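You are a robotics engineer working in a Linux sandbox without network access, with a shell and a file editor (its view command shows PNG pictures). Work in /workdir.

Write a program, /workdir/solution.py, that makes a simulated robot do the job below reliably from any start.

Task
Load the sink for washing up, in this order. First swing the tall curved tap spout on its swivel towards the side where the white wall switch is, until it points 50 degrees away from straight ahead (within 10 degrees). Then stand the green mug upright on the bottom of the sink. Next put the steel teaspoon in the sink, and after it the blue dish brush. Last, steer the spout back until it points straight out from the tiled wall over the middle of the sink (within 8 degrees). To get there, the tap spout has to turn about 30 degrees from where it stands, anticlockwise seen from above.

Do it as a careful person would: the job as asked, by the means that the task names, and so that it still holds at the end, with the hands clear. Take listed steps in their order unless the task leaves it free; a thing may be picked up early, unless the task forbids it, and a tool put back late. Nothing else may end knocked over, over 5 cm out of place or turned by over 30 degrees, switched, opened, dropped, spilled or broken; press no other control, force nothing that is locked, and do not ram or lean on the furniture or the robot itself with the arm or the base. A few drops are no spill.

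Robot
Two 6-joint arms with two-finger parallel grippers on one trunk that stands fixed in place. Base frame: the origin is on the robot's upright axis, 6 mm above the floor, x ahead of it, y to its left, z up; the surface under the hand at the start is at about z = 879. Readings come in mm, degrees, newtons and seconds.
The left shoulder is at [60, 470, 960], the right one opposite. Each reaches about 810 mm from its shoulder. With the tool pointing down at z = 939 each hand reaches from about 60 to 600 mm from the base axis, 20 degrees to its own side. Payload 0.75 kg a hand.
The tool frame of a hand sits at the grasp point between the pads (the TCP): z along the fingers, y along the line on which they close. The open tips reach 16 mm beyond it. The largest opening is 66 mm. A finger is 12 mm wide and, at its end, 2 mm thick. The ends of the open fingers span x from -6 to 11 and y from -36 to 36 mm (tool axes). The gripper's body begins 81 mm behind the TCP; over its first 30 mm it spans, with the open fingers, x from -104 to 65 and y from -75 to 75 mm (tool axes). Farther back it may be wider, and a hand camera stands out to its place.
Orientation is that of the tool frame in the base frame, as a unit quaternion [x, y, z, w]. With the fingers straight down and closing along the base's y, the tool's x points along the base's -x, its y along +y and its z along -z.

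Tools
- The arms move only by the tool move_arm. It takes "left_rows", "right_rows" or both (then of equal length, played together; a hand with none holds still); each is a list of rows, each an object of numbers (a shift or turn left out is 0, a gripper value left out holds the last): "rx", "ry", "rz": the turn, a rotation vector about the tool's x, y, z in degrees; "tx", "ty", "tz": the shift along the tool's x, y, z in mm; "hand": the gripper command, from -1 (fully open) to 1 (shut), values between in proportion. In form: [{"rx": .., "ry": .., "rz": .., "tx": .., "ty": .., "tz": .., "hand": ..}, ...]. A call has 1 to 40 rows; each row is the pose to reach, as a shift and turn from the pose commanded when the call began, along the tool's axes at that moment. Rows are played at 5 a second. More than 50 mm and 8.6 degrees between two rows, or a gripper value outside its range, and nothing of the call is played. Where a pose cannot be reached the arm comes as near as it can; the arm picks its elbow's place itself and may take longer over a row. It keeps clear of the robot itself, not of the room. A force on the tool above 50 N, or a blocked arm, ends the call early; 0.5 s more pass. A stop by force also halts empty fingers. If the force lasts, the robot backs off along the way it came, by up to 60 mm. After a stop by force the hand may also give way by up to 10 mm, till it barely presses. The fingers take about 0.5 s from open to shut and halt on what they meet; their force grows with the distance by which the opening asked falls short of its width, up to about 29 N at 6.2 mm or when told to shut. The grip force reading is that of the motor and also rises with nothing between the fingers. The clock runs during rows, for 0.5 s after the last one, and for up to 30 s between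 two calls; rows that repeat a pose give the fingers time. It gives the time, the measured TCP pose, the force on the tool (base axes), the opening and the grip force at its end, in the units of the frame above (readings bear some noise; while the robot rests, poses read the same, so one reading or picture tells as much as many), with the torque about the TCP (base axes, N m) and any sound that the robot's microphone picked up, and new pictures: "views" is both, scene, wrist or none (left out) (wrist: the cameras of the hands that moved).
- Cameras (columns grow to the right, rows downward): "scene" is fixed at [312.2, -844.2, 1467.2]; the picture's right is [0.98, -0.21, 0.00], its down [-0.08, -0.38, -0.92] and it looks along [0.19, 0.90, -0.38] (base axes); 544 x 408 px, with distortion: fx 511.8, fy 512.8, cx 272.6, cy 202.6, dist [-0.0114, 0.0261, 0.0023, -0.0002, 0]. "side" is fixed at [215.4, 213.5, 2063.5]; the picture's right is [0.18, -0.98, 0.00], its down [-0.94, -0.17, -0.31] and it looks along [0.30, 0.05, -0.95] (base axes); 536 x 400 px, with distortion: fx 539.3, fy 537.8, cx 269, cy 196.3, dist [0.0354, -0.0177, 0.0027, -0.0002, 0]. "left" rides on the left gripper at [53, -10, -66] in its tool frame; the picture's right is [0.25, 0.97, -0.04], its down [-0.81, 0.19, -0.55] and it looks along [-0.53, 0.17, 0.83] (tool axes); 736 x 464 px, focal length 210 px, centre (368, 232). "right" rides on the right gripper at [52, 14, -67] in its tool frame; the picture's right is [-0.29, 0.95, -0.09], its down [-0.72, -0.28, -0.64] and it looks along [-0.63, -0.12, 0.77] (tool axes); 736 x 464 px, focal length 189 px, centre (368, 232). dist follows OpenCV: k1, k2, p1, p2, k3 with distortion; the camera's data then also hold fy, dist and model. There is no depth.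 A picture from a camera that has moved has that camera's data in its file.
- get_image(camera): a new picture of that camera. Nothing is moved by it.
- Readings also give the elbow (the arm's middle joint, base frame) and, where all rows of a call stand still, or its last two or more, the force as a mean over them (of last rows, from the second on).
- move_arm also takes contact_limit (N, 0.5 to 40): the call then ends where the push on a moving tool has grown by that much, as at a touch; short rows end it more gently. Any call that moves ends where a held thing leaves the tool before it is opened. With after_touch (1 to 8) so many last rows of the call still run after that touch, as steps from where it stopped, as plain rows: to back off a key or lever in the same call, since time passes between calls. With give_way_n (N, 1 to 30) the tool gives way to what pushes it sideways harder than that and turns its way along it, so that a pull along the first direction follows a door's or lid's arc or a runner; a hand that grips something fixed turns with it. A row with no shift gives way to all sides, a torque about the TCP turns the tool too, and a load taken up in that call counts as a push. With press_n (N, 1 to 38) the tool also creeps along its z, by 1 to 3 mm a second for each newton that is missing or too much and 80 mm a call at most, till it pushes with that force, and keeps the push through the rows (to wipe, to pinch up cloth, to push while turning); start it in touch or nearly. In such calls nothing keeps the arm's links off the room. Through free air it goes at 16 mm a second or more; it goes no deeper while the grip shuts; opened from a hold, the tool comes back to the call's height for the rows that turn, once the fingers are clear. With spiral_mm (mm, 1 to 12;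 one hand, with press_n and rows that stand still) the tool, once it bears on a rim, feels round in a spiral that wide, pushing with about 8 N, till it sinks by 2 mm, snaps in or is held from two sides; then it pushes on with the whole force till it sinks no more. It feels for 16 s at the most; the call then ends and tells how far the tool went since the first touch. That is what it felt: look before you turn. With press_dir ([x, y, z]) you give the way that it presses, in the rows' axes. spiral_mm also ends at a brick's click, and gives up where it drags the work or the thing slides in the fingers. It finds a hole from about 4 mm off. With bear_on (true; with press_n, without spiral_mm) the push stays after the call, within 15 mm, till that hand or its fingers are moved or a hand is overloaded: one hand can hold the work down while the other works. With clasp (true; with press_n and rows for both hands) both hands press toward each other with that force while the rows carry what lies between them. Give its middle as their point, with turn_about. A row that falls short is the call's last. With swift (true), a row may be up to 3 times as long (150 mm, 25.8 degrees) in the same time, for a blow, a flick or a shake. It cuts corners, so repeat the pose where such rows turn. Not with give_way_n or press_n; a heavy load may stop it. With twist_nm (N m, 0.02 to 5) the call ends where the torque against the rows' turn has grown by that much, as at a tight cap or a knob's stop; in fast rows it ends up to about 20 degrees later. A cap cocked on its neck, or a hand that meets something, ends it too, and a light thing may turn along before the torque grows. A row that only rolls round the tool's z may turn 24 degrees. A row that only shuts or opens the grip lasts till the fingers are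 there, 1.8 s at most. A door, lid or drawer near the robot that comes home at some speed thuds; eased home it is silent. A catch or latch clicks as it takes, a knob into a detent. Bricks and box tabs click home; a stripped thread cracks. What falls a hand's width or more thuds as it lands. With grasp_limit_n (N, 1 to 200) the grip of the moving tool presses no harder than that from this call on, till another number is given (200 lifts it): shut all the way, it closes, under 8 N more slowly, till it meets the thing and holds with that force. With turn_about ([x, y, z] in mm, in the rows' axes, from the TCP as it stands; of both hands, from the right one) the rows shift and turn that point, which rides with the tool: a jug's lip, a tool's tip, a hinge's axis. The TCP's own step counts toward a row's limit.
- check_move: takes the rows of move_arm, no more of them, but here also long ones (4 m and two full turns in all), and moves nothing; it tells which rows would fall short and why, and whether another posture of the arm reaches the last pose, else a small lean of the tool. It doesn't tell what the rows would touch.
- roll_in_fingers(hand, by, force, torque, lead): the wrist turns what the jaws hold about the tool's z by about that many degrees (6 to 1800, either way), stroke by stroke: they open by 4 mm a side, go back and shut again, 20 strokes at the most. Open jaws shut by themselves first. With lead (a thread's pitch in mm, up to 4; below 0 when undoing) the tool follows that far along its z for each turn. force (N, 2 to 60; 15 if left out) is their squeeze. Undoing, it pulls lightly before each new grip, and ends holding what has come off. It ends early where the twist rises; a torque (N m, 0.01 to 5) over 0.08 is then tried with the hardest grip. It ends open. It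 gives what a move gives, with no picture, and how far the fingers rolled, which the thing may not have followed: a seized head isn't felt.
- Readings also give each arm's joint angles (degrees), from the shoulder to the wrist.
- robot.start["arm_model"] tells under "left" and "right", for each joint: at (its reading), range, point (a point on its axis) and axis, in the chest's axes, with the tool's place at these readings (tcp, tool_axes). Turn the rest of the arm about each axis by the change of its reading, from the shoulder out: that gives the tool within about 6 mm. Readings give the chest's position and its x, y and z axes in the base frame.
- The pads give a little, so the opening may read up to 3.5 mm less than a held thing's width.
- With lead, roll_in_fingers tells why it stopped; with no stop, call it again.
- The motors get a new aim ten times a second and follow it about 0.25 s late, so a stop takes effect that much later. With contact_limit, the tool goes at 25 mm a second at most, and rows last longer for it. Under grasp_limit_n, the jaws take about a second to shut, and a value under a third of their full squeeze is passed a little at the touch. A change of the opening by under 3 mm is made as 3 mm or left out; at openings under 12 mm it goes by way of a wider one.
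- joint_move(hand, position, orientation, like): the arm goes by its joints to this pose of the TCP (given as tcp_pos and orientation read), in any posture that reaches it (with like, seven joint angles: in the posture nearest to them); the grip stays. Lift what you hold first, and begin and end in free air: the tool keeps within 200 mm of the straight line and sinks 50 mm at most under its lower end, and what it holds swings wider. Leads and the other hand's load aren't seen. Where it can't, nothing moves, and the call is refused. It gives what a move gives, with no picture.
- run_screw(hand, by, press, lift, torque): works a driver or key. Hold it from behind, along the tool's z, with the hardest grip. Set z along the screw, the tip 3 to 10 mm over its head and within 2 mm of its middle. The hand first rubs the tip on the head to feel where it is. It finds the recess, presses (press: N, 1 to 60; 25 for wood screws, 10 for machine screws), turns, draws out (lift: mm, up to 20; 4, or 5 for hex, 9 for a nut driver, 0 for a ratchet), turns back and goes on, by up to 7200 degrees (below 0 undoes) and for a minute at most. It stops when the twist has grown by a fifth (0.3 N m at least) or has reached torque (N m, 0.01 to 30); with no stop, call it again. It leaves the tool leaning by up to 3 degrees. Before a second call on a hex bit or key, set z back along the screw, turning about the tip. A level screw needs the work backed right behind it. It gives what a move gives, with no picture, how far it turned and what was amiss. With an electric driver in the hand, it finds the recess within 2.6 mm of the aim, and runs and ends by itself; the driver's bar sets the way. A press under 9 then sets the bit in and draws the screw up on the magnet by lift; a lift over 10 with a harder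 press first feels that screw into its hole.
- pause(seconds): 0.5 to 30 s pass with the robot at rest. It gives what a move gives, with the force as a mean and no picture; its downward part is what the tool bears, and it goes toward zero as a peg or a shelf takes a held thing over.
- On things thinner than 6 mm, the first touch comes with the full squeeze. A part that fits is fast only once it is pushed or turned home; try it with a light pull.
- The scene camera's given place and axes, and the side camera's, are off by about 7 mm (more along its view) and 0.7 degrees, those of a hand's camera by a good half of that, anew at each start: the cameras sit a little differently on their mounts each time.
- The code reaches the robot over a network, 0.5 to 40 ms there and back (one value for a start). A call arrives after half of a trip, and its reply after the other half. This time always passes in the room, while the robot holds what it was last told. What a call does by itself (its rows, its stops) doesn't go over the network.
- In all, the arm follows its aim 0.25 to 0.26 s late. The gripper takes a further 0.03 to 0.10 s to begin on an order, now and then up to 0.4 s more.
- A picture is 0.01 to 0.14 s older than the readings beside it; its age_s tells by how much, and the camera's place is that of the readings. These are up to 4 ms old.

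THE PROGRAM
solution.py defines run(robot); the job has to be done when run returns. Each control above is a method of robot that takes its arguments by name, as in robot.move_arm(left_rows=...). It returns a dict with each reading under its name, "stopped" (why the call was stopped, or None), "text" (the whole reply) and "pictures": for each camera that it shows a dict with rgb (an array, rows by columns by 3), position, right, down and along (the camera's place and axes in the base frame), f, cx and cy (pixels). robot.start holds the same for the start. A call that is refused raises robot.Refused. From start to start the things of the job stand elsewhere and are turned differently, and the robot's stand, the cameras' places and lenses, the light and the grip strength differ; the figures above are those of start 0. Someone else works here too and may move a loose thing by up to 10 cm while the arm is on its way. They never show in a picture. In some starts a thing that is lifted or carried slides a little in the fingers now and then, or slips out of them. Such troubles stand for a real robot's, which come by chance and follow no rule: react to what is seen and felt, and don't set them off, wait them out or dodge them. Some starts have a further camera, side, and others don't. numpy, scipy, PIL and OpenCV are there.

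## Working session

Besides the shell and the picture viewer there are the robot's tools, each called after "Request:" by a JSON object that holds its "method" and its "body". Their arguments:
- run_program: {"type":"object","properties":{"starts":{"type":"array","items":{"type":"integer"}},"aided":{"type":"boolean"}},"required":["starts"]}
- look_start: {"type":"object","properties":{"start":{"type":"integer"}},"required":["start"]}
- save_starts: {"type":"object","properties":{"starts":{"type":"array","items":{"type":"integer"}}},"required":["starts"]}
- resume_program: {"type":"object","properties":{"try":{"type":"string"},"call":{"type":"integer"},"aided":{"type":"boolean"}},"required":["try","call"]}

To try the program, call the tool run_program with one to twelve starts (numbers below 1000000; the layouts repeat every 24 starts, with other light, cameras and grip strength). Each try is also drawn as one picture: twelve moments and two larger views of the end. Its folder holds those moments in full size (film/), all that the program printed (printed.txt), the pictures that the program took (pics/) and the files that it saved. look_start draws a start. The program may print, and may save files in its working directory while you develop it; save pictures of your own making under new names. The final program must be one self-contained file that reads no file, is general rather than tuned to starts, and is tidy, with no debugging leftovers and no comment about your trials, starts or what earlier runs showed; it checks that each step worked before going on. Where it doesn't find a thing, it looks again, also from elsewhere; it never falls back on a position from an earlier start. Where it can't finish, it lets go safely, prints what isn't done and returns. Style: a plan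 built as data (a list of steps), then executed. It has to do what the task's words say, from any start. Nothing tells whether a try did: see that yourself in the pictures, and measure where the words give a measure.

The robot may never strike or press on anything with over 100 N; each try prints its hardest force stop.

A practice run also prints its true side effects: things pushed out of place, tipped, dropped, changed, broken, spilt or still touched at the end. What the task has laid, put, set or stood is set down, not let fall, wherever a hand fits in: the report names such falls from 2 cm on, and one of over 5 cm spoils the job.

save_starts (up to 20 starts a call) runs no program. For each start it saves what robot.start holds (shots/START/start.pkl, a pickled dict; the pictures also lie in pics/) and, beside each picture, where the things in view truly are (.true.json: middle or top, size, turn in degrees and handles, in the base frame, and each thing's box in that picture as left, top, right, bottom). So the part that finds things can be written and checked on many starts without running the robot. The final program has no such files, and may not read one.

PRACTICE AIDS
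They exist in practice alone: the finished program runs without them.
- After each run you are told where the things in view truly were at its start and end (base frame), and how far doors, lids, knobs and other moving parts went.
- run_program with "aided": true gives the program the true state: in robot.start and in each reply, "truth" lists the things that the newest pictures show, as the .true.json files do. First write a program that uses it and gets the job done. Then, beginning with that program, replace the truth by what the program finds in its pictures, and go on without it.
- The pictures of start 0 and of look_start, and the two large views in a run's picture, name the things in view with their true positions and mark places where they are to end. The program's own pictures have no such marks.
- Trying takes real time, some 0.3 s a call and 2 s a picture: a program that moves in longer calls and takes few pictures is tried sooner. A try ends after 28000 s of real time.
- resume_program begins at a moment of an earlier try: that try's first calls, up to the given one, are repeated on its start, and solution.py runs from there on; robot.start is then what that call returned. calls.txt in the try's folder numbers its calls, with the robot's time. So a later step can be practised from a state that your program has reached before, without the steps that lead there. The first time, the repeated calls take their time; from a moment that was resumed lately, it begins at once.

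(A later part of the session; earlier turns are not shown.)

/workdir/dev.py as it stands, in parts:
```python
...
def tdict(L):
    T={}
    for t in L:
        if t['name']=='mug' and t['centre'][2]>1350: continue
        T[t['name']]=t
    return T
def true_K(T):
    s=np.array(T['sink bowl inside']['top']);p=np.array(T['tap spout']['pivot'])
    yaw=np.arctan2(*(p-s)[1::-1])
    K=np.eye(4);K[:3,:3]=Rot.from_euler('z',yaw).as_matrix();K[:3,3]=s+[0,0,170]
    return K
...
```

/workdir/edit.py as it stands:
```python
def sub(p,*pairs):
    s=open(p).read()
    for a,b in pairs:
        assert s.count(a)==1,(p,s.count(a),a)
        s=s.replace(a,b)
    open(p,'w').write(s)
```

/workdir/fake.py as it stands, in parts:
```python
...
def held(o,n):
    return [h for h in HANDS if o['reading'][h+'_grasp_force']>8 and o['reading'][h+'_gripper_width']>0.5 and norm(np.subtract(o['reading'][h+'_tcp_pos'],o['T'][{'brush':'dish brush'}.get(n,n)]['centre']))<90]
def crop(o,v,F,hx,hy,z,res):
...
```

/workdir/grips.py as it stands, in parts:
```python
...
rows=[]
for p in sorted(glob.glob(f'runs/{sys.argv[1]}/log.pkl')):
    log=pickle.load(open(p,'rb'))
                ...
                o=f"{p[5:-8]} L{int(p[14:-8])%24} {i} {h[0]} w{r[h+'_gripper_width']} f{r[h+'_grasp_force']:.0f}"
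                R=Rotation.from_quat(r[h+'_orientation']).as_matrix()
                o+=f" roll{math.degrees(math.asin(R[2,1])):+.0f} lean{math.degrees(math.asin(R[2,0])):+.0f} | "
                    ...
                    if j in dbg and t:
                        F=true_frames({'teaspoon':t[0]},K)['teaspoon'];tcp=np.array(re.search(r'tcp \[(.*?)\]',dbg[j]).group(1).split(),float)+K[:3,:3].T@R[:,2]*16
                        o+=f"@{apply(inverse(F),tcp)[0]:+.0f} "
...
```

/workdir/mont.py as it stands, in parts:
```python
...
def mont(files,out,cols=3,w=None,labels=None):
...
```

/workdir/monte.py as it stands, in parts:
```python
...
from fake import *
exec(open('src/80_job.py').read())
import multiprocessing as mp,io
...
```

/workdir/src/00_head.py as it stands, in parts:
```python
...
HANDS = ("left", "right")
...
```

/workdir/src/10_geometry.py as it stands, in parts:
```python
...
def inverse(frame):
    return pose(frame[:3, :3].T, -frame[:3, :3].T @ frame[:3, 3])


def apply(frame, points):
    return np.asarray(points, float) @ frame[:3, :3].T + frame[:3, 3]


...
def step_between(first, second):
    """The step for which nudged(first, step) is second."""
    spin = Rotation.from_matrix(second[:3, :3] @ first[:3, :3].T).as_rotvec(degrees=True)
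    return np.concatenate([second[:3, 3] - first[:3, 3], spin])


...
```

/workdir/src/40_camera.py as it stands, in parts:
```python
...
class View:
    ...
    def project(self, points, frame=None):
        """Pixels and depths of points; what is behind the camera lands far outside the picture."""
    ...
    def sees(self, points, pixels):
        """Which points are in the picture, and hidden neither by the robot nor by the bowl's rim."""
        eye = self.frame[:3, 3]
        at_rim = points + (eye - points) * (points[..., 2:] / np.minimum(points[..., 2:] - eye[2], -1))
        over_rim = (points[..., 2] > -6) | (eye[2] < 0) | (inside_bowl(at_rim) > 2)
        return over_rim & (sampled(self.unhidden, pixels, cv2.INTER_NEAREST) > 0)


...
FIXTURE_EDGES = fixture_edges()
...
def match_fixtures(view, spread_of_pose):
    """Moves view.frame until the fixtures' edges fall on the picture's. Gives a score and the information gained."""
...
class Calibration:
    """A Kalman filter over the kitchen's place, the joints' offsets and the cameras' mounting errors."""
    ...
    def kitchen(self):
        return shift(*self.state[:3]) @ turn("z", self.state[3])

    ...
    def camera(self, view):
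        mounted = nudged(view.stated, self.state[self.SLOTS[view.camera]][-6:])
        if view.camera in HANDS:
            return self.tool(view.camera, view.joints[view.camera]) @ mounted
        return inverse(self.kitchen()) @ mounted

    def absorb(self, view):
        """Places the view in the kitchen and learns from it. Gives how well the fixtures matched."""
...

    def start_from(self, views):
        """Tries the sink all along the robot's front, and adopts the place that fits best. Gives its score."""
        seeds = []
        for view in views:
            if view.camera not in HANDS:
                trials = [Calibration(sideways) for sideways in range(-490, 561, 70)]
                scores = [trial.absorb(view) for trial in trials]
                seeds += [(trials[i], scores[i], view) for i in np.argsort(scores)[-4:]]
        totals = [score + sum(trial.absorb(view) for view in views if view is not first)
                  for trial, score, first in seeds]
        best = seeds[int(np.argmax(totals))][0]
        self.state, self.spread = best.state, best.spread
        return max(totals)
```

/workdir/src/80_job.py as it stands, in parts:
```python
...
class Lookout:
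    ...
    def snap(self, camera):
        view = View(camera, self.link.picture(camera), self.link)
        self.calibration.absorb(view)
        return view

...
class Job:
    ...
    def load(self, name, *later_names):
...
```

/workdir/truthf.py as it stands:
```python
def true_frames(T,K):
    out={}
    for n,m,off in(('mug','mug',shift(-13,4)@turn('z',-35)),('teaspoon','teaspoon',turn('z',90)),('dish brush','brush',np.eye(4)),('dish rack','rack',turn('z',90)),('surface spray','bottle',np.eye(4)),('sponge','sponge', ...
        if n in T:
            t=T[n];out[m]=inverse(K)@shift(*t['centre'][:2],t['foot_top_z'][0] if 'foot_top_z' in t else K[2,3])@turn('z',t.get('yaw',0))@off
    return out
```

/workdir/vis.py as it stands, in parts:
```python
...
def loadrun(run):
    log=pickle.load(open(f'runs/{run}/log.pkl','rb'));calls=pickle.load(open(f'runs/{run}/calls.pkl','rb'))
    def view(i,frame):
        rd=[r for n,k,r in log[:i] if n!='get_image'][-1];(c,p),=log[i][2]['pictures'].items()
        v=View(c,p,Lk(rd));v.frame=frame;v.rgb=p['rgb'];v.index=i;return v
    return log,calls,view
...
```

```bash
cd /workdir && grep " see \| plan \|>>" runs/020_start106/dbg.txt | cut -c1-170 | sed 's/\[.*\]\( (.*\)/\1/' | head -90
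```

```text
12 t12 see spout 20.5 ev 0.53 true 20.0
24 t43 see mug  (-227,317,0|82) ev 2.6 err [-1.6 -5.9  0.   0.3] 3.1s
24 t43 see brush  (-97,-375,0|147) ev 10.3 err [ 3.6 -5.4  0.   0.2] 3.6s
24 t43 see rack  (61,-726,0|0) ev 5.6 err [ 2.7 -1.6  0.  -0.2] 3.5s
24 t43 see bottle  (108,-713,0|173) ev -0.6 err [  -70.  -1467.6     0.   -140.3] 3.8s
24 t43 see sponge  (-88,497,0|53) ev 4.4 err [-14.9 -22.1   0.   51.7] 1.9s
24 t43 see teaspoon  (21,240,0|-163) ev 2.0 err [114.9 -96.3   0.   -9.8] 5.1s
41 t118 see mug  (-226,317,0|82) ev 7.1 err [-1.  -6.   0.  
41 t118 see bottle  (-174,-181,-170|61) ev -1.2 err [-352.
41 t118 see teaspoon  (-96,332,0|-152) ev 6.1 err [-1.7 -4.
55 t179 see bottle ['r14:1139', 'r16:1446', 'l20:664', 'l22:446', 'l24:487', 'r28:1325', 'r31:1207', 'r34:798', 'l38:590', 'l41:614', 'r45:1040', 'r47:1533', 'l51:623', '
59 t199 see spout 20.5 ev 0.51 true 20.0
66 t211 see spout 49.2 ev 0.49 true 49.4
70 t218 see mug  (-226,306,0|81) ev 4.6 err [ -1.3 -17.    0.   -0.2] 0.4s
74 t229 see mug  (-227,311,0|77) ev 4.6 err [ -2.2 -12.2   0.   -4.2] 0.9s
74 t229 plan mug left (-267,125,0|105) lean 0 cost 0.7 2.5s
78 t242 see mug  (-228,301,0|84) ev 1.9 err [ -2.8 -21.3   0.    2.6] 0.3s
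81 t245 see mug  (-229,300,0|83) ev 1.7 err [ -3.5 -22.5   0.    2. ] 0.4s
83 t247 see mug  (-231,302,0|82) ev 0.9 err [ -6.1 -20.4   0.    0.9] 0.4s
87 t253 >> stopped in row 5 (left hand): the held thing left the tool; the commanded pose is now the measured one
90 t256 see mug  (-187,300,0|115) ev 3.6 err [ -3.5 -17.9   0.    1.3] 0.5s
94 t268 see mug  (-190,305,0|110) ev 3.9 err [ -5.7 -13.3   0.   -3.8] 0.9s
98 t279 see mug  (-188,304,0|116) ev 8.2 err [ -3.6 -13.5   0.    1.8] 1.3s
98 t279 plan mug left (-267,146,0|80) lean 0 cost 0.7 2.3s
100 t285 see mug  (-189,296,0|115) ev 2.2 err [ -5.4 -21.7   0.    0.7] 0.3s
103 t288 see mug  (-190,295,0|111) ev 1.8 err [ -6.1 -22.6   0.   -3.2] 0.3s
105 t290 see mug  (-191,294,0|115) ev 1.4 err [ -6.9 -23.6   0.    1.3] 0.3s
118 t309 see mug  (-270,135,0|68) ev 3.0 err [ -4.8 -19.2   0.   -2.8] 0.5s
122 t319 see mug  (-268,136,0|68) ev 0.1 err [ -3.7 -17.9   0.   -2.8] 1.0s
126 t330 see mug  (-272,139,0|70) ev 2.4 err [ -7.  -14.3   0.   -1.7] 0.5s
128 t338 see mug  (-266,141,0|75) ev 4.3 err [ -0.8 -13.    0.    3.6] 1.1s
128 t338 plan mug right (-89,71,-170|115) lean 2 cost 1.8 2.6s
132 t353 see mug  (-265,150,0|71) ev 3.8 err [ 0.1 -3.7  0.  -0.5] 0.4s
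135 t356 see mug  (-265,150,0|71) ev 3.0 err [ 0.1 -3.7  0.  -0.5] 0.4s
137 t358 see mug  (-264,149,0|92) ev 0.9 err [ 1.3 -4.8  0.  20.5] 0.5s
150 t380 see mug  (-88,73,-170|33) ev 1.7 err [ -0.4  -2.7   0.  -82.8] 0.4s
154 t393 see teaspoon  (-82,319,0|-142) ev 2.7 err [ -7.8 -18.    0.    0. ] 0.7s
158 t407 see teaspoon  (-285,288,0|179) ev 1.3 err [-210.6  -49.2    0.   -38.8] 1.5s
162 t417 see teaspoon  (-80,324,0|-134) ev 2.6 err [ -6.2 -13.1   0.    7.9] 0.7s
164 t423 see teaspoon  (-77,332,0|-141) ev 5.5 err [-2.8 -5.5  0.   1.2] 1.4s
164 t423 plan teaspoon left (-269,145,0|84) lean 1 cost 0.5 2.3s
166 t431 see teaspoon  (-73,325,0|-141) ev 3.3 err [  1.6 -12.4   0.    0.6] 0.4s
169 t434 see teaspoon  (-72,325,0|-141) ev 3.2 err [  2.4 -12.5   0.    0.6] 0.4s
184 t463 see teaspoon  (-263,142,0|84) ev 3.4 err [  0.3 -17.2   0.    0.6] 0.6s
188 t473 see teaspoon  (-264,142,0|83) ev 2.9 err [ -0.2 -17.1   0.    0. ] 1.2s
192 t484 see teaspoon  (-109,125,-170|-108) ev 0.7 err [ 154.5  -34.4 -170.   168.8] 1.8s
194 t490 see teaspoon  (-273,151,0|83) ev 3.5 err [-10.   -8.9   0.   -0.5] 0.6s
199 t505 see teaspoon  (-129,186,-170|4) ev 1.4 err [ 134.    26.6 -170.   -79.3] 1.2s
203 t515 see teaspoon  (-72,242,0|-178) ev 2.2 err [191.2  82.2   0.   99. ] 0.7s
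205 t521 see teaspoon  (-263,144,0|84) ev 0.0 err [  0.3 -15.3   0.    0.6] 1.4s
210 t538 see teaspoon  (-282,-260,0|166) ev 0.4 err [ -18.8 -419.6    0.    83.3] 0.7s
212 t541 see teaspoon  (-88,205,-170|-174) ev 1.0 err [ 175.1   45.5 -170.   102.4] 0.7s
216 t558 see teaspoon  (37,243,0|-14) ev 1.9 err [300.4  83.9   0.  -97.3] 0.7s
220 t573 see teaspoon  (-158,250,0|-176) ev 1.0 err [105.8  90.4   0.  101.3] 1.4s
222 t577 see teaspoon  (-18,-261,0|-177) ev 1.2 err [ 245.5 -420.     0.    99.6] 0.7s
226 t586 see teaspoon  (-72,488,0|92) ev 0.7 err [191.3 328.2   0.    9. ] 0.7s
230 t597 see teaspoon  (-150,-352,0|155) ev 0.9 err [ 113.  -511.7    0.    72. ] 0.6s
234 t611 see teaspoon  (-47,540,0|138) ev 1.1 err [216.7 381.    0.   54.6] 0.7s
238 t626 see teaspoon  (147,-533,0|-3) ev 1.4 err [ 410.4 -692.4    0.   -86. ] 0.7s
240 t632 see teaspoon  (143,-556,0|3) ev 0.8 err [ 406.2 -715.7    0.   -79.8] 1.4s
244 t642 see teaspoon  (-46,306,0|-38) ev 0.8 err [ 217.2  146.1    0.  -120.9] 0.6s
248 t650 see teaspoon  (-173,-279,0|-119) ev 1.0 err [  90.4 -438.     0.   157.5] 0.6s
251 t661 see teaspoon  (-265,157,0|83) ev 1.5 err [-1.4 -2.6  0.  -0.5] 0.6s
255 t673 see teaspoon  (-132,89,-170|64) ev 0.4 err [ 131.   -70.8 -170.   -19.1] 1.3s
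259 t683 see teaspoon  (-125,32,-170|13) ev 0.9 err [ 138.4 -127.7 -170.   -70.3] 0.6s
263 t693 see teaspoon  (-52,470,0|79) ev 0.4 err [211.8 310.9   0.   -3.9] 0.6s
266 t705 see teaspoon  (-48,436,0|-167) ev 0.9 err [215.8 276.2   0.  110.3] 0.7s
270 t718 see teaspoon  (98,-556,0|179) ev 2.2 err [ 361.1 -715.     0.    96.2] 0.7s
272 t723 see teaspoon  (82,-546,0|-178) ev 1.2 err [ 345.5 -705.1    0.    98.5] 1.5s
275 t736 see teaspoon  (-108,226,0|-160) ev 2.9 err [155.3  66.4   0.  117. ] 0.7s
279 t752 see teaspoon  (-266,156,0|84) ev 3.4 err [-2.9 -2.9  0.   0.6] 1.4s
281 t760 see teaspoon  (-267,150,0|82) ev 5.4 err [-3.2 -9.6  0.  -1.1] 2.0s
281 t760 plan teaspoon right (22,-105,-170|35) lean 10 cost 0.8 1.7s
285 t774 see teaspoon  (-264,157,0|83) ev 2.1 err [-0.7 -2.4  0.  -0.5] 0.4s
288 t778 see teaspoon  (-264,155,0|83) ev 3.0 err [-0.3 -4.2  0.   0. ] 0.4s
303 t806 see teaspoon  (18,-110,-170|35) ev 1.8 err [ 1.4 -2.4  0.  -0.3] 0.4s
305 t812 see brush  (-99,-368,0|148) ev 4.5 err [1.2 1.1 0.  0.3] 0.7s
307 t817 see brush  (-98,-370,0|147) ev 9.3 err [ 2.4 -1.2  0.  -0.3] 1.3s
307 t817 plan brush right (-58,-95,-170|-133) lean 7 cost 3.3 0.7s
309 t823 see brush  (-96,-371,0|147) ev 3.9 err [ 3.7 -1.6  0.  -0.3] 0.3s
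312 t826 see brush  (-96,-373,0|148) ev 3.4 err [ 4.7 -3.8  0.   0.3] 0.3s
314 t828 see brush  (-94,-374,0|148) ev 2.4 err [ 6.5 -4.7  0.   0.3] 0.3s
326 t849 see brush  (-55,-91,-170|-134) ev 2.9 err [ 3.6  1.4  0.  -0.8] 0.3s
328 t855 see spout 49.5 ev 0.53 true 49.4
335 t868 see spout 0.5 ev 0.60 true 0.3
```

```bash
cd /workdir && sed -n '/^11[0-9] /,$p' runs/020_start90/dbg.txt | cut -c1-150 | head -32; cat > t.py <<'E'
from fake import *
log=pickle.load(open('runs/020_start90/log.pkl','rb'))
for i in (5,118,120,121,125):print(i,[t for t in log[i][2]['truth'] if t['name']=='dish brush'])
log=pickle.load(open('runs/020_start106/log.pkl','rb'))
T={}
for n,k,r in log[:60]:T.update(tdict(r['truth']))
for n in T:print(n,T[n].get('size'))
E
python3 t.py
```

```text
111 t266 see brush ['r111:188'] (89,-424,0|-17) ev 4.4 err [-2.8 -1.4  0.  -0.2] 0.3s
112 t267 open_to right 50.0 tcp [  27.  -410.6   80.1] err [ 0.3  0.3 -0.5] w 49.9
114 t269 see brush ['r114:151'] (88,-423,0|-17) ev 3.5 err [-3.8 -1.1  0.  -0.2] 0.3s
117 t272 see brush ['r117:133'] (88,-423,0|-17) ev 2.6 err [-3.7 -0.6  0.  -0.2] 0.3s
118 t273 open_to right 0 tcp [  51.2 -415.    27.3] err [-0.3 -1.6  4.9] w 22.8
120 t276 rise right 28 tcp [  52.7 -416.1   54.8] err [ 1.2 -2.8  4.4] w 22.8
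121 t282 >> stopped in row 23 (right hand): the held thing left the tool; the commanded pose is now the measured one
122 t284 open_to right 66.0 tcp [-268.1 -165.2   54.3] err [0. 0. 0.] w 66.0
126 t295 see brush ['l126:431'] (-162,-229,-170|121) ev 0.3 err [-226.1 -171.8   31.  -172.5] 0.5s
128 t300 see brush ['l128:400'] (-166,48,-170|74) ev 0.1 err [-230.   105.2   31.   140.6] 0.5s
132 t308 see brush ['r132:476'] (-151,-192,-170|30) ev 0.2 err [-215.6 -134.3   31.    96.6] 0.5s
136 t317 see brush ['l136:491'] (-0,75,-170|119) ev 0.5 err [ -64.2  132.6   31.  -173.6] 0.5s
138 t323 see brush ['l138:411'] (62,-54,-170|-72) ev 3.2 err [-1.9  3.7 31.  -5.1] 0.6s
140 t331 see brush ['l138:411', 'l140:392'] (62,-54,-170|-72) ev 4.9 err [-1.9  3.7 31.  -5.1] 1.3s
140 t331 plan brush left (-6,-65,-170|-41) lean 4 cost 0.3 1.4s
142 t337 see brush ['l142:168'] (59,-58,-170|-75) ev 2.3 err [-5.2 -0.3 31.  -7.9] 0.3s
143 t339 open_to left 50.0 tcp [ 60.7 -39.7 -80.1] err [ 3.2 -2.   3.6] w 50.4
145 t341 see brush ['l145:132'] (59,-46,-170|110) ev 2.2 err [ -4.9  11.2  31.  177.2] 0.3s
146 t342 open_to left 50.0 tcp [  57.   -46.8 -113.8] err [ 1.  -0.6  2.7] w 50.4
149 t345 open_to left 66.0 tcp [ 56.1 -46.6 -84.8] err [ 0.1 -0.4 -1.2] w 66.0
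151 t349 see brush ['l151:390'] (57,-49,-170|112) ev 1.2 err [ -7.2   8.8  31.  178.9] 0.7s
153 t354 see brush ['l151:390', 'l153:431'] (57,-49,-170|112) ev 1.5 err [ -7.2   8.8  31.  178.9] 1.3s
158 t369 see brush ['r158:532'] (54,-55,-170|-77) ev 3.0 err [-10.    2.6  31.   -9.6] 0.7s
163 t386 see brush ['r158:533', 'l163:479'] (56,-53,-170|-75) ev 4.0 err [-8.1  4.3 31.  -8.4] 1.3s
167 t399 see brush ['r158:533', 'l163:479', 'r167:493'] (54,-53,-170|-77) ev 5.3 err [-10.    4.7  31.  -10.1] 2.1s
167 t399 plan brush left (17,-91,-170|-53) lean 13 cost 1.8 1.3s
171 t414 see brush ['l171:176'] (63,-54,-170|-77) ev 1.6 err [ -1.4   3.   31.  -10.3] 0.3s
172 t415 open_to left 50.0 tcp [ 47.4 -18.1 -81.4] err [ 2.3 -1.1  3.2] w 49.9
174 t417 see brush ['l174:119'] (53,-15,-170|106) ev 1.8 err [-11.3  42.5  31.  173.2] 0.4s
175 t418 open_to left 50.0 tcp [  58.5  -33.1 -112.4] err [ 0.8 -0.1  3.4] w 49.9
178 t421 open_to left 66.0 tcp [ 56.8 -33.8 -85.2] err [-0.9 -0.8 -2.4] w 66.0
181 t430 see brush ['l181:383'] (64,-52,-170|-71) ev 2.3 err [-0.6  5.2 31.  -4.5] 0.7s
5 [{'name': 'dish brush', 'centre': [577.0, -139.0, 895.0], 'size': [250.0, 50.0, 39.0], 'yaw': -14.0, 'tilt': 0, 'foot_top_z': [876.0, 915.0], 'handles': [[514.0, -125.0, 889.0]]}]
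118 [{'name': 'dish brush', 'centre': [647.0, -147.0, 895.0], 'size': [250.0, 50.0, 39.0], 'yaw': -13.0, 'tilt': 0, 'foot_top_z': [876.0, 915.0], 'handles': [[583.0, -133.0, 889.0]]}]
120 [{'name': 'dish brush', 'centre': [648.0, -146.0, 914.0], 'size': [250.0, 50.0, 39.0], 'yaw': -12.0, 'tilt': 12, 'foot_top_z': [870.0, 959.0], 'handles': [[584.0, -134.0, 921.0]]}]
121 [{'name': 'dish brush', 'centre': [601.0, 218.0, 719.0], 'size': [250.0, 50.0, 39.0], 'yaw': -64.0, 'tilt': 138, 'foot_top_z': [675.0, 763.0], 'handles': [[577.0, 279.0, 717.0]]}]
125 [{'name': 'dish brush', 'centre': [601.0, 218.0, 719.0], 'size': [250.0, 50.0, 39.0], 'yaw': -64.0, 'tilt': 138, 'foot_top_z': [675.0, 763.0], 'handles': [[577.0, 279.0, 717.0]]}]
tap spout None
mug [108.0, 90.0, 92.0]
sink bowl inside [436.0, 346.0]
teaspoon [28.0, 135.0, 7.0]
dish brush [250.0, 50.0, 39.0]
sponge None
tap lever None
dish rack [420.0, 320.0, 125.0]
surface spray trigger None
surface spray [111.0, 58.0, 270.0]
sink light switch None
plug [68.0, 68.0, 27.0]
```

```bash
cd /workdir && grep "plan brush" runs/020_start90/dbg.txt | head -3; cat > grips2.py <<'E'
from fake import *
import os,re
out=[]
for p in sorted(glob.glob(f'runs/{sys.argv[1]}/log.pkl')):
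    log=pickle.load(open(p,'rb'));name=None;T={}
    for n,k,r in log[:30]: T.update(tdict(r.get('truth') or []))
    try:K=true_K(T)
    except: continue
    for l in open(p.replace('log.pkl','dbg.txt')):
        w=l.split()
        if w[2]=='plan':name=w[3]
        if w[2]=='rise' and name==sys.argv[2]:
            i=int(w[0]);h=w[3];r=log[i][2];N={'brush':'dish brush'}.get(name,name)
            t=tdict(r['truth']).get(N)
            if not t:continue
            R=Rotation.from_quat(r[h+'_orientation']).as_matrix()
            F=true_frames({N:t},K)[name];tcp=np.array(re.search(r'tcp \[(.*?)\]',l).group(1).split(),float)+K[:3,:3].T@R[:,2]*8
            at=apply(inverse(F),tcp)[0];tl=[]
            for j in range(i,min(i+6,len(log))):
                r2=log[j][2]
                if h+'_grasp_force' not in r2 or r2[h+'_grasp_force']<8:break
                tl.append(tdict(r2['truth']).get(N,{}).get('tilt'))
            out.append((at,f"{p[5:-8]} @{at:+.0f} w{r[h+'_gripper_width']} f{r[h+'_grasp_force']:.0f} roll{math.degrees(math.asin(R[2,1])):+.0f} lean{math.degrees(math.asin(R[2,0])):+.0f} {tl}"))
for a,o in sorted(out):print(o)
E
python3 grips2.py '0[12][04-8]*' brush
```

```text
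90 t212 plan brush right (-266,-182,0|91) lean 14 cost 0.9 1.5s
107 t251 plan brush right (-272,-126,0|86) lean 26 cost 3.1 1.4s
140 t331 plan brush left (-6,-65,-170|-41) lean 4 cost 0.3 1.4s
020_start90 @-37 w22.8 f24 roll+4 lean-27 [12, 138]
015_start68 @-32 w22.3 f33 roll+4 lean-12 [2, 11, 9, 6, 5, 4]
014_start52 @-25 w21.4 f33 roll+2 lean-8 [0, 3, 1, 1, 1, 1]
015_start56 @-25 w21.3 f26 roll+1 lean+6 [0, 1, 1, 1, 1]
014_start62 @-21 w20.4 f32 roll-27 lean+10 [4, 29, 5, 5, 6, 6]
015_start66 @-19 w20.7 f21 roll-2 lean+3 [0, 1, 1, 1, 0, 1]
018_start84 @-18 w21.2 f21 roll-3 lean-10 [0, 0, 1, 1, 1]
016_start75 @-18 w21.6 f33 roll+8 lean-2 [4, 4, 4, 3, 3]
020_start107 @-17 w19.1 f32 roll-3 lean-21 [1, 1, 3, 4, 4]
018_start89 @-17 w19.2 f23 roll-0 lean-8 [4, 4, 4, 4, 4]
016_start81 @-16 w18.6 f33 roll-10 lean+2 [1, 2, 3, 1, 1]
016_start83 @-16 w19.0 f33 roll-1 lean-12 [0, 1, 1, 1, 1]
015_start65 @-15 w18.1 f33 roll-9 lean-3 [0, 1, 1, 1, 0]
016_start79 @-14 w19.6 f25 roll-9 lean-15 [10, 11, 8, 4, 4, 4]
014_start53 @-14 w18.9 f31 roll+0 lean+3 [0, 1, 0, 0, 0, 1]
014_start55 @-14 w20.3 f33 roll-0 lean-6 [0, 0, 0, 0, 0]
017_start86 @-14 w17.0 f33 roll-29 lean+8 [12, 38, 13, 13, 13, 13]
015_start66 @-13 w20.9 f21 roll+0 lean-13 [0, 0, 0, 1, 1]
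017_start66 @-12 w19.7 f21 roll-1 lean+13 [0, 1, 1, 0, 0]
018_start87 @-11 w19.2 f23 roll+0 lean+5 [2, 15, 8, 1, 1]
018_start88 @-11 w19.4 f25 roll-1 lean-1 [4, 1, 1, 1, 1]
014_start59 @-10 w18.9 f27 roll+4 lean+1 [0, 1, 0, 0, 0]
016_start76 @-10 w18.4 f33 roll+3 lean-11 [0, 1, 0, 0, 0, 1]
017_start85 @-9 w18.2 f29 roll-4 lean+3 [2, 2, 2, 2, 2]
014_start58 @-8 w18.5 f23 roll+5 lean-9 [0, 12, 1, 1, 0, 1]
020_start106 @-7 w17.3 f32 roll+0 lean-8 [0, 1, 1, 1, 1]
018_start93 @-7 w17.6 f30 roll+8 lean+1 [0, 0, 0, 0, 0]
015_start51 @-6 w19.0 f33 roll+6 lean+1 [5, 8, 6, 6, 6, 6]
015_start69 @-5 w17.7 f33 roll+5 lean+12 [0, 0, 0, 0, 0]
015_start67 @-5 w17.3 f28 roll-6 lean-20 [0, 1, 1, 1, 1]
018_start94 @-4 w18.2 f29 roll-6 lean-8 [1, 1, 1, 1, 1]
018_start95 @-4 w17.2 f20 roll-12 lean-5 [1, 1, 1, 1, 0, 0]
016_start73 @-3 w17.7 f23 roll+6 lean-9 [0, 1, 1, 1, 1]
015_start63 @-3 w17.1 f30 roll+2 lean-9 [4, 4, 4, 4, 4]
016_start75 @-2 w16.7 f33 roll-4 lean-1 [3, 3, 3, 3, 3, 4]
017_start78 @-2 w17.3 f33 roll+3 lean-7 [0, 0, 0, 0, 0]
018_start92 @-1 w16.3 f33 roll-3 lean+7 [2, 3, 3, 3, 3, 3]
016_start72 @-0 w16.6 f24 roll-5 lean+0 [1, 0, 1, 1, 1]
018_start88 @+2 w15.7 f25 roll-4 lean-23 [3, 6, 4, 3]
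015_start71 @+2 w16.1 f33 roll+6 lean-7 [3, 4, 4, 4, 4, 4]
016_start72 @+3 w16.6 f22 roll-2 lean-14 [5, 4, 4, 4, 4]
017_start66 @+4 w16.8 f21 roll-4 lean+6 [0, 0, 0, 0, 0]
014_start61 @+4 w16.8 f33 roll+4 lean-14 [6, 5, 5, 5, 5]
015_start60 @+4 w16.6 f33 roll+4 lean-9 [0, 0, 0, 0, 0]
016_start80 @+6 w14.8 f25 roll+6 lean+1 [5, 5, 5, 5, 5]
018_start91 @+7 w15.4 f28 roll-1 lean-6 [1, 0, 0, 0, 0, 0]
016_start82 @+10 w15.6 f22 roll-5 lean-13 [15, 17, 7, 1, 2]
015_start70 @+10 w14.8 f33 roll-4 lean-17 [0, 0, 0, 0, 0]
014_start57 @+11 w13.7 f33 roll-7 lean-2 [5, 5, 6, 6, 6]
014_start54 @+13 w14.4 f33 roll-1 lean-13 [0, 0, 0, 0, 0]
015_start64 @+13 w15.2 f33 roll+30 lean-6 [1, 2, 2, 2, 2]
015_start51 @+18 w14.4 f34 roll-10 lean-16 [1, 1, 1, 2, 2]
016_start74 @+19 w13.6 f32 roll+8 lean-17 [0, 1, 1, 1, 0]
017_start77 @+21 w12.8 f31 roll+4 lean-10 [3, 4, 3, 3, 3, 3]
```

```bash
cd /workdir && cat cal_test.py; cat > calvis.py <<'E'
from vis import *
run=sys.argv[1];log,calls,view=loadrun(run);fr={}
for c in calls:fr.update(dict(c['views']))
ims=[]
for i in map(int,sys.argv[2:]):
    v=view(i,fr[i]);im=cv2.resize(np.ascontiguousarray(v.rgb[...,::-1]),None,fx=2,fy=2,interpolation=cv2.INTER_CUBIC)
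    P=FIXTURE_EDGES[:,:3];px=v.project(P)[0]
    for p,s in zip(px,v.sees(P,px)):
        if s:cv2.circle(im,tuple((p*2+.5).astype(int)),2,(0,0,255),-1)
    ims.append(im[:640,136:1336])
mont(ims,'v/m.jpg',2,1900,sys.argv[2:])
E
python3 calvis.py 020_start106 20 22 70 78
```

```text
from dev import *
import time,sys,types
for f in('00_head','10_geometry','20_kinematics','30_world','40_camera'):exec(open(f'src/{f}.py').read())
for s in map(int,sys.argv[1:]):
    st,T=load(s);K=true_K(T);link=Link(types.SimpleNamespace(start=st));o=''
    for cams in(('side','scene','left','right'),('scene','left','right')):
        t0=time.time();V=[View(c,st['pictures'][c],link) for c in cams if c in st['pictures']];cal=find_kitchen(V);sc=[round(cal.absorb(v)) for v in V]
        o+=f"{step_between(K,cal.kitchen())[[0,1,2,5]]} {sc} {time.time()-t0:.0f}s | "
    print(s,o)
```

View /workdir/v/m.jpg

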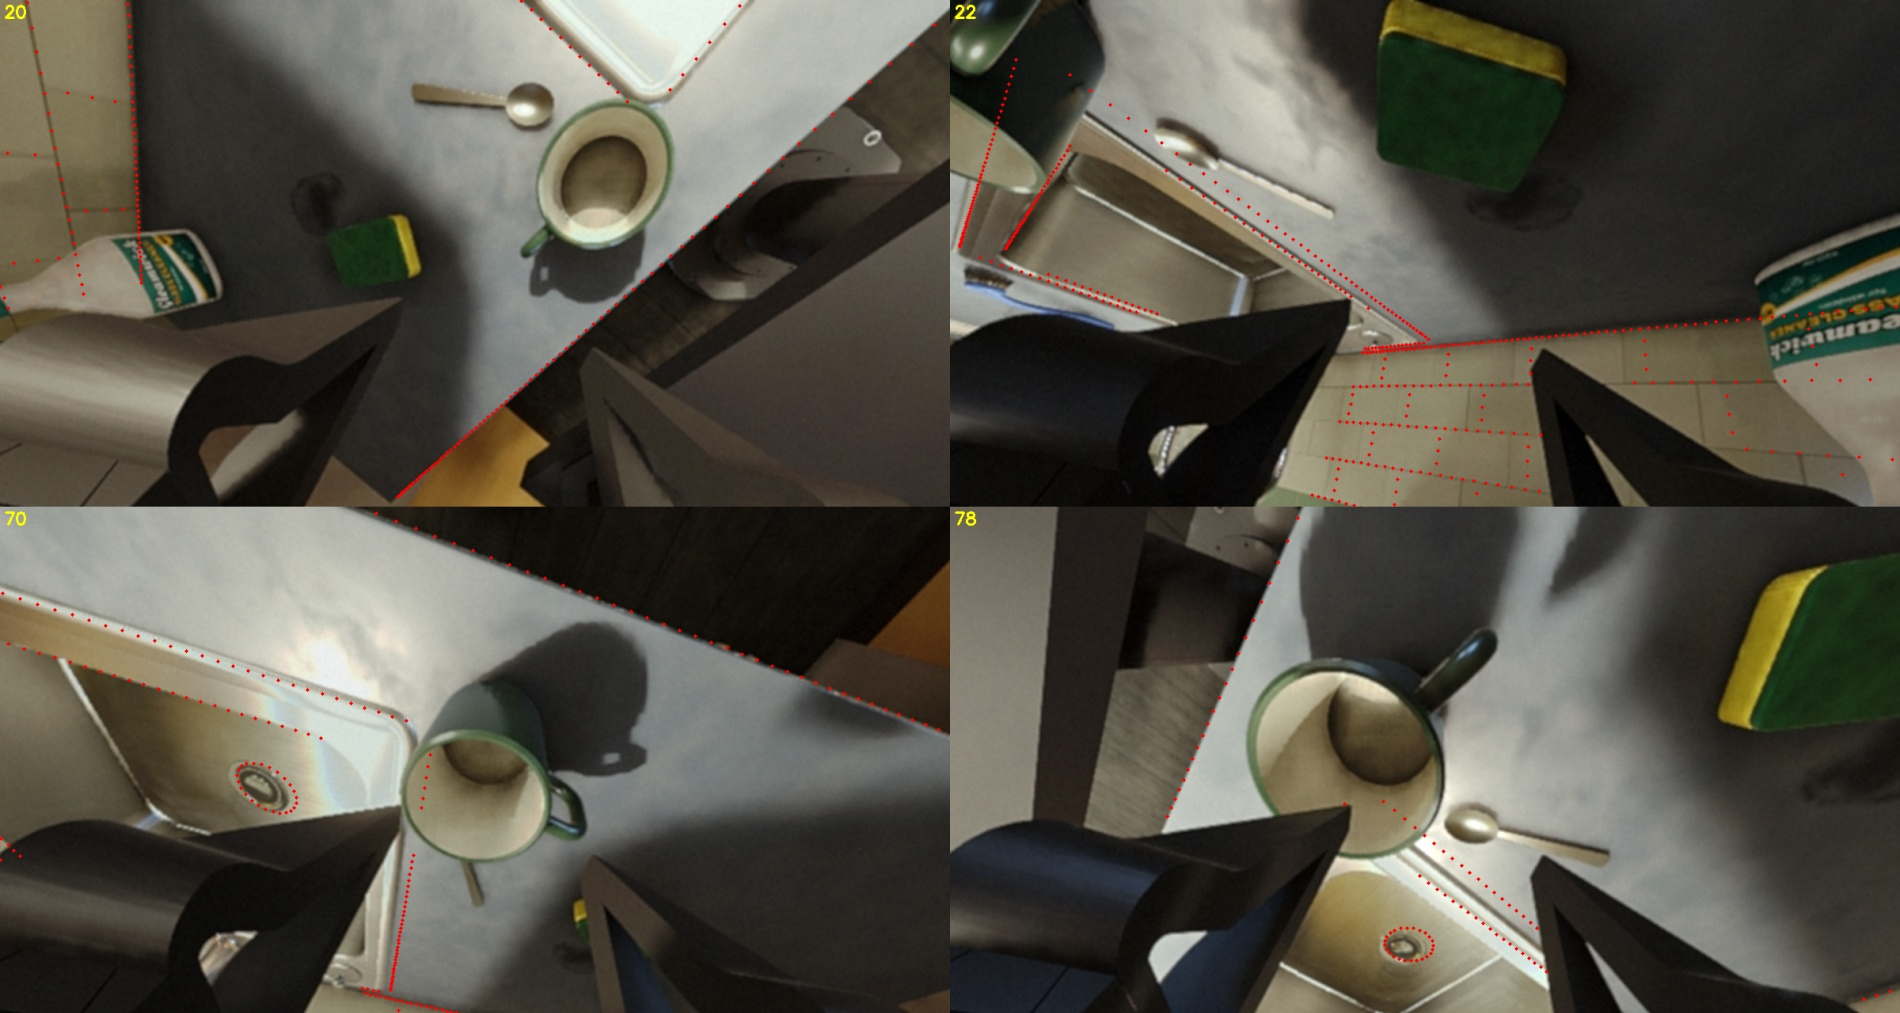

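```bash
cd /workdir && cat > calrep.py <<'E'
from vis import *
run=sys.argv[1];log,calls,view=loadrun(run)
idx=[i for i,(n,k,r) in enumerate(log) if n=='get_image'];n0=len(log[0][2]['pictures'])
T={}
for n,k,r in log[:30]:T.update(tdict(r['truth']))
K=true_K(T)
cal=Calibration();print(cal.start_from([view(i,None) for i in idx[:n0]]),step_between(K,cal.kitchen())[[0,1,2,5]],cal.state[4:16],np.sqrt(np.diag(cal.spread))[4:16])
for i in idx[n0:int(sys.argv[2])]:
    v=view(i,None);e=cal.camera(v);s=cal.absorb(v)
    if v.camera!='left':continue
    f=v.frame;v.frame=e;s2,_=match_fixtures(v,np.diag([14,14,14,1.5,1.5,1.5])**2.)
    print(i,f'{s:.0f}',step_between(e,f),'free',f'{s2:.0f}',step_between(e,v.frame),cal.state[4:13])
E
python3 calrep.py 020_start106 45
```

```text
664.001378434572 [-0.1  7.5  1.9 -0.5] [-0.6 -0.3 -0.1 -3.2 -0.8  2.5  0.7 -0.7  0.5  0.  -0.   0.1] [0.7 0.6 0.9 0.5 1.1 0.8 3.3 3.2 3.3 0.3 0.3 0.3]
20 47 [-3.2 10.7  1.4 -0.   0.6 -0.1] free 59 [-3.3 15.   4.2 -0.6  0.5 -0.2] [-0.3 -0.9  0.2 -3.5  0.   2.7 -3.3 -2.1  0.4]
22 97 [-0.4 -0.  -1.3  0.3  0.3  0.6] free 123 [ 0.3 26.8 -2.7  0.4  0.2  0.5] [-0.2 -0.8  0.5 -3.4 -0.5  2.7 -3.7 -1.9  0.2]
24 93 [ 0.4  0.4  0.1  0.  -0.1  0.3] free 100 [-0.1 21.2 -1.1  0.  -0.2  0.8] [-0.2 -0.9  0.6 -3.4 -0.6  2.7 -3.7 -1.7  0.5]
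38 58 [ 1.8  3.5 -1.8  0.1  0.6  0.1] free 72 [ 4.4  7.6 -1.9  0.3  0.8 -0. ] [-0.  -0.7  0.4 -3.6 -0.5  2.9 -4.2 -2.4  1.3]
41 86 [-0.5 -0.4 -0.8  0.1  0.6 -0. ] free 121 [-4.7 22.7 -5.3  0.1  0.2  0.2] [-0.  -0.7  0.4 -3.5 -0.4  2.9 -4.  -2.3  0.7]
51 82 [ 0.3  1.4  0.1 -0.1 -0.3 -0.1] free 142 [-6.4 19.3 -0.4  0.  -0.5  0.2] [ 0.  -0.6  0.3 -3.6 -0.4  2.9 -4.2 -2.2  0.3]
53 82 [ 1.1  1.2 -3.4  0.2 -0.1  0.3] free 100 [ 2.  19.6 -3.2 -0.2  0.1  0.6] [ 0.  -0.6  0.4 -3.6 -0.5  3.  -3.5 -2.2  0.2]
55 43 [-0.6 -0.  -1.4  0.2  0.7  0.1] free 58 [-5.2  3.5 -5.9  0.5  0.2  0.4] [ 0.2 -0.7  0.5 -3.6 -0.4  3.1 -3.1 -2.  -0.8]
70 92 [ 0.4  0.5  0.9 -0.1 -0.1 -0.1] free 104 [ 1.  16.7  4.4 -0.3  0.2 -0.2] [ 0.2 -0.7  0.6 -3.6 -0.4  3.1 -3.  -1.8 -1.1]
78 51 [ 2.7 -0.6 -1.5 -0.3 -0.2  0.1] free 77 [ 5.8 18.7  0.8 -0.5  0.2  0.1] [ 0.2 -0.6  0.5 -3.6 -0.5  3.1 -3.3 -1.2 -1.1]
81 46 [ 2.2 -0.9 -0.7 -0.3 -0.2  0. ] free 60 [ 4.2 17.7  0.7 -0.4  0.  -0.1] [ 0.2 -0.6  0.4 -3.6 -0.5  3.2 -3.5 -0.8 -1.2]
83 37 [ 1.  -0.6 -0.2 -0.3 -0.1 -0. ] free 52 [ 2.3 17.2  0.7 -0.4  0.   0.1] [ 0.2 -0.6  0.4 -3.7 -0.5  3.2 -3.7 -0.6 -1.2]
90 49 [ 2.3  0.3 -0.8 -0.2 -0.4  0.2] free 66 [ 8.1 19.4  4.6 -0.3  0.3  0.2] [ 0.3 -0.6  0.5 -3.6 -0.5  3.2 -3.6 -0.3 -1.3]
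98 142 [-2.3  1.5 -0.1  0.1 -0.1  0.1] free 170 [-2.6 15.6  2.2 -0.1  0.  -0.1] [ 0.2 -0.7  0.5 -3.6 -0.5  3.1 -3.5  0.1 -1.2]
100 73 [-0.4 -1.1  0.3 -0.3 -0.2  0.1] free 109 [ 7.3 20.1 11.1 -0.4  1.   0.1] [ 0.2 -0.7  0.5 -3.6 -0.5  3.1 -3.6 -0.1 -1.2]
103 68 [ 0.1 -0.7 -0.2 -0.2 -0.1 -0. ] free 91 [ 7.3 20.8 10.2 -0.4  1.1  0. ] [ 0.2 -0.7  0.5 -3.6 -0.6  3.1 -3.7 -0.1 -1.1]
105 60 [ 0.2 -0.8  0.4 -0.2 -0.  -0. ] free 73 [ 4.7 19.8  6.8 -0.3  0.7 -0.1] [ 0.2 -0.7  0.5 -3.6 -0.6  3.1 -3.7 -0.2 -1.2]
118 46 [ 4.1 -1.2 -1.4 -0.2 -0.2  0.1] free 106 [ 7.9 14.7  4.7 -0.3  0.5 -0. ] [ 0.3 -0.7  0.6 -3.6 -0.6  3.2 -3.9  0.2 -1.4]
126 77 [ 2.3 -0.8  0.2  0.1 -0.4  0.5] free 121 [14.3 19.5  7.1  0.1  0.4 -0.1] [ 0.3 -0.7  0.5 -3.6 -0.6  3.2 -3.7  0.3 -1.2]
128 134 [ 0.4  0.8 -0.6  0.4 -0.1  0.2] free 153 [ 0.8 10.1 -2.1  0.3 -0.2  0. ] [ 0.3 -0.7  0.6 -3.7 -0.6  3.2 -3.6  0.3 -1.4]
154 105 [ 0.4 -0.6  0.5 -0.  -0.4  0. ] free 141 [ 1.7 18.   0.6 -0.2 -0.2  0.1] [ 0.3 -0.7  0.5 -3.7 -0.6  3.2 -3.7  0.3 -1.5]
```

```bash
cd /workdir && python3 - <<'E'
from edit import sub
sub('src/40_camera.py',('''    def start_from(self, views):''','''    def update(self, view):
        """Absorbs the view. Where it fits clearly better with what was learnt so far in doubt, that fit holds."""
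        doubt = np.r_[8.0, 8.0, 4.0, 0.5, np.zeros(36)]
        doubt[self.SLOTS[view.camera]] = self.ARM_SPREAD if view.camera in HANDS else self.FIXED_SPREAD
        doubter, second = copy.copy(self), copy.copy(view)
        doubter.spread = self.spread + np.diag(doubt ** 2)
        if doubter.absorb(second) > self.absorb(view) + 15:
            self.state, self.spread, view.frame = doubter.state, doubter.spread, second.frame

    def start_from(self, views):'''))
sub('src/80_job.py',("self.calibration.absorb(view)","self.calibration.update(view)"))
E
cat > calall.py <<'E'
from vis import *
import multiprocessing as mp
cv2.setNumThreads(1)
_abs=Calibration.absorb;S=[]
def ab(s,v):x=_abs(s,v);S.append((x,v.frame));return x
Calibration.absorb=ab
def one(run):
    log,calls,view=loadrun(run)
    idx=[i for i,(n,k,r) in enumerate(log) if n=='get_image'];n0=len(log[0][2]['pictures'])
    if len(idx)<25 or not calls:return run+' skip'
    T={}
    for n,k,r in log[:30]:T.update(tdict(r['truth']))
    K=true_K(T);cal=Calibration();cal.start_from([view(i,None) for i in idx[:n0]]);o=f'{run} K0 {step_between(K,cal.kitchen())[[0,1,2,5]]} ';new={};gaps=[]
    for i in idx[n0:70]:
        v=view(i,None);cal.update(v);new[i]=v.frame;(a,fa),(b,fb)=S[-2:];gaps.append(a-b)
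        if a>b+15:o+=f'{v.camera[0]}{i}:{b:.0f}+{a-b:.0f}/{norm(step_between(fa,fb)[:3]):.0f}mm '
    e0=[];e1=[]
    for c in calls:
        (i,f),*more=c['views']
        if more or c['name'] not in c['F'] or i not in new:continue
        p=c['out'][0][:3,3];t=c['F'][c['name']][:3,3]
        if norm(p-t)>30:continue
        q=apply(new[i]@inverse(f),p);e0.append(norm((p-t)[:2]));e1.append(norm((q-t)[:2]))
    return o+f' | gap med {np.median(gaps):.0f} err old {np.median(e0):.1f}/{max(e0):.0f} new {np.median(e1):.1f}/{max(e1):.0f}'
if __name__=='__main__':
    with mp.Pool(2,maxtasksperchild=1) as p:
        for r in p.imap(one,[x[5:-8] for x in sorted(glob.glob(f'runs/{sys.argv[1]}/log.pkl'))]):print(r,flush=True)
E
time python3 calall.py '0[12][05-8]*' 2>&1 | tail -60
```

```text
multiprocessing.pool.RemoteTraceback: 
"""
Traceback (most recent call last):
  File "/workdir/calall.py", line 8, in one
    log,calls,view=loadrun(run)
                   ~~~~~~~^^^^^
  File "/workdir/vis.py", line 3, in loadrun
    log=pickle.load(open(f'runs/{run}/log.pkl','rb'));calls=pickle.load(open(f'runs/{run}/calls.pkl','rb'))
                                                                        ~~~~^^^^^^^^^^^^^^^^^^^^^^^^^^^^^^
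FileNotFoundError: [Errno 2] No such file or directory: 'runs/010_start28/calls.pkl'
"""

The above exception was the direct cause of the following exception:

Traceback (most recent call last):
  File "/workdir/calall.py", line 27, in <module>
    for r in p.imap(one,[x[5:-8] for x in sorted(glob.glob(f'runs/{sys.argv[1]}/log.pkl'))]):print(r,flush=True)
             ~~~~~~^^^^^^^^^^^^^^^^^^^^^^^^^^^^^^^^^^^^^^^^^^^^^^^^^^^^^^^^^^^^^^^^^^^^^^^^^
FileNotFoundError: [Errno 2] No such file or directory: 'runs/010_start28/calls.pkl'
real	0m0.537s
user	0m0.581s
sys	0m0.191s
```

```bash
cd /workdir && sed -i "s#\[x\[5:-8\] for x in sorted(glob.glob(f'runs/{sys.argv\[1\]}/log.pkl'))\]#[x[5:-10] for x in sorted(glob.glob(f'runs/{sys.argv[1]}/calls.pkl'))]#" calall.py && time python3 calall.py '0[12][05-8]*' > o1.txt 2>&1; tail -60 o1.txt
```

```text
015_start51 K0 [-3.1  5.1  3.7 -0.2] l133:46+16/8mm  | gap med 3 err old 2.6/8 new 2.8/7
015_start56 K0 [-3.3  3.8 -3.2  0.2]  | gap med 4 err old 2.3/3 new 2.4/3
015_start60 K0 [-3.1893597  -1.55058727 -1.28182757 -0.1093736 ]  | gap med 2 err old 2.4/4 new 2.5/4
015_start63 K0 [-6.82898141 -5.26736579  3.01668064 -0.036878  ] l65:79+16/2mm r114:154+16/4mm  | gap med 4 err old 3.0/6 new 2.8/6
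015_start64 K0 [-4.46743809 -0.11922826  1.40046009  0.15605446]  | gap med 2 err old 1.7/6 new 1.7/6
015_start65 K0 [ 5.22643694 -6.55130399 -4.70680351 -0.62145062] l17:44+18/8mm r71:47+20/9mm r120:112+15/5mm  | gap med 4 err old 2.5/17 new 2.4/18
015_start66 K0 [-2.58519054 -1.28019145  3.19296823 -0.27548633] r60:57+18/8mm l78:120+18/5mm l131:138+16/1mm  | gap med 4 err old 1.7/12 new 1.9/12
015_start67 K0 [-5.49957693 -1.25211058  2.31263199  0.48773528]  | gap med 1 err old 2.1/13 new 2.0/14
015_start68 K0 [-2.84800436  7.19648972  2.2993167   0.13257978]  | gap med 2 err old 3.4/7 new 2.9/9
015_start69 K0 [-0.29885297  5.50183815  4.17730473  0.02830409] l37:152+19/5mm r135:11+22/6mm  | gap med 4 err old 2.4/5 new 2.4/7
015_start70 K0 [-3.26851923  7.27531751  0.8128115   0.21839303] r135:0+17/4mm  | gap med 3 err old 2.6/7 new 3.2/7
015_start71 K0 [-6.13804398  2.13385724  4.05914032 -0.21708493] r115:152+15/5mm  | gap med 3 err old 1.9/3 new 2.2/5
016_start72 K0 [-4.35039653  4.97882404 -0.50413991  0.60437208] l87:45+20/5mm l132:8+22/8mm  | gap med 4 err old 3.5/5 new 3.5/7
016_start73 K0 [-2.18159576  4.05405035  1.31302409 -0.07507006]  | gap med 2 err old 2.0/6 new 2.0/6
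016_start74 K0 [-1.34662428  7.39163815 -1.89411648  0.01303388]  | gap med 1 err old 2.3/5 new 2.5/5
016_start75 K0 [-3.34498303  3.56685401  0.93201836 -0.02470313]  | gap med 3 err old 1.4/4 new 1.4/4
016_start76 K0 [1.58799127 4.05487523 0.80368417 0.27440124] r62:112+22/5mm r87:47+20/6mm r158:187+20/7mm  | gap med 1 err old 2.1/8 new 1.7/11
016_start77 K0 [-3.03573294  1.69810725  3.99260617  0.22492351]  | gap med 2 err old 1.4/5 new 1.4/5
016_start78 skip
016_start79 K0 [-2.66950705 -1.22280626  4.56282328 -0.02583251]  | gap med 2 err old 2.1/5 new 2.2/5
016_start80 K0 [-3.87233999  1.81507096 -5.41784804  0.02223063]  | gap med 3 err old 2.0/4 new 2.0/4
016_start81 K0 [-1.54389875  1.92673404  3.52848793 -0.31099206] l96:71+22/5mm  | gap med 5 err old 1.9/5 new 2.5/5
016_start82 K0 [ 1.52130373  1.14546559  2.04850108 -0.22167614] l18:109+27/8mm  | gap med 3 err old 2.3/6 new 1.6/5
016_start83 K0 [ 0.41086096 -3.20616524 -2.73618534 -0.0508086 ]  | gap med 3 err old 1.9/9 new 1.9/9
017_start66 K0 [-3.36573488  3.37140126  0.62447932 -0.39353959] l136:79+20/6mm  | gap med 4 err old 2.1/4 new 2.1/4
017_start77 K0 [-3.03573294  1.69810725  3.99260617  0.22492351] l40:113+20/12mm  | gap med 5 err old 2.6/5 new 2.9/8
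017_start78 K0 [-1.03910367  1.5523625  -0.81310426 -0.37694874] r117:14+23/3mm  | gap med 4 err old 2.4/6 new 2.4/5
017_start84 K0 [-2.96091041  1.74230775  1.52151563  0.04370425] r62:60+17/7mm r99:102+16/4mm r176:83+18/5mm  | gap med 3 err old 3.3/4 new 3.5/5
017_start85 K0 [-0.70193657  3.57357613  1.89554921 -0.12704464]  | gap med 3 err old 1.5/3 new 1.6/3
017_start86 K0 [-6.76117465e+00  1.07379062e+00 -1.01422655e+00  3.14808634e-03] r101:94+25/12mm  | gap med 2 err old 1.3/3 new 1.4/4
018_start84 K0 [-2.9611359   1.74107689  1.52142586  0.0437213 ]  | gap med 2 err old 2.5/9 new 2.6/9
018_start87 K0 [ 1.11646838 -2.07484191 -0.88411198 -0.20017723] r14:65+21/6mm l101:95+22/7mm  | gap med 4 err old 5.0/7 new 4.1/7
018_start88 K0 [ 4.81616014 -0.67055569 -0.17409164 -0.1538565 ]  | gap med 3 err old 3.5/6 new 3.5/6
018_start89 K0 [-0.02435405 -1.70801945 -0.54583657 -0.10654145] l68:100+18/5mm  | gap med 3 err old 1.3/9 new 1.6/9
018_start90 skip
018_start91 K0 [-1.141711   -2.09377381  1.95046333  0.05047905]  | gap med 1 err old 1.4/6 new 1.4/6
018_start92 K0 [-3.48374647  5.18624995  0.82322213 -0.49015872] r122:54+15/3mm  | gap med 3 err old 2.6/9 new 2.6/8
018_start93 K0 [ 1.96297146  6.7641128   4.34218821 -0.08653231] r104:119+25/6mm r132:95+22/5mm r153:0+16/4mm  | gap med 4 err old 1.9/9 new 2.8/6
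018_start94 K0 [ 0.85700719 -3.59257042  2.13886728 -0.42043994]  | gap med 4 err old 2.4/6 new 2.4/6
018_start95 K0 [-2.24921607  5.9473444   1.95884362 -0.06782598] r29:50+21/8mm r108:70+18/6mm r120:38+20/5mm r228:98+23/4mm  | gap med 4 err old 1.8/5 new 2.0/6
020_start106 K0 [-0.07623837  7.54553854  1.93534709 -0.47556549] l22:96+26/27mm l100:96+16/8mm l118:87+18/8mm l126:117+16/7mm  | gap med 4 err old 17.1/25 new 2.3/9
020_start107 K0 [-0.12203852  2.53669027 -4.59526927  0.19577518]  | gap med 2 err old 2.0/11 new 2.1/11
020_start90 K0 [-3.88940317  1.75052945 -2.39129626  0.06984696] l138:101+32/4mm l191:116+20/5mm l243:63+21/7mm  | gap med 4 err old 3.3/11 new 3.3/11
real	5m20.435s
user	10m25.592s
sys	0m9.056s
```

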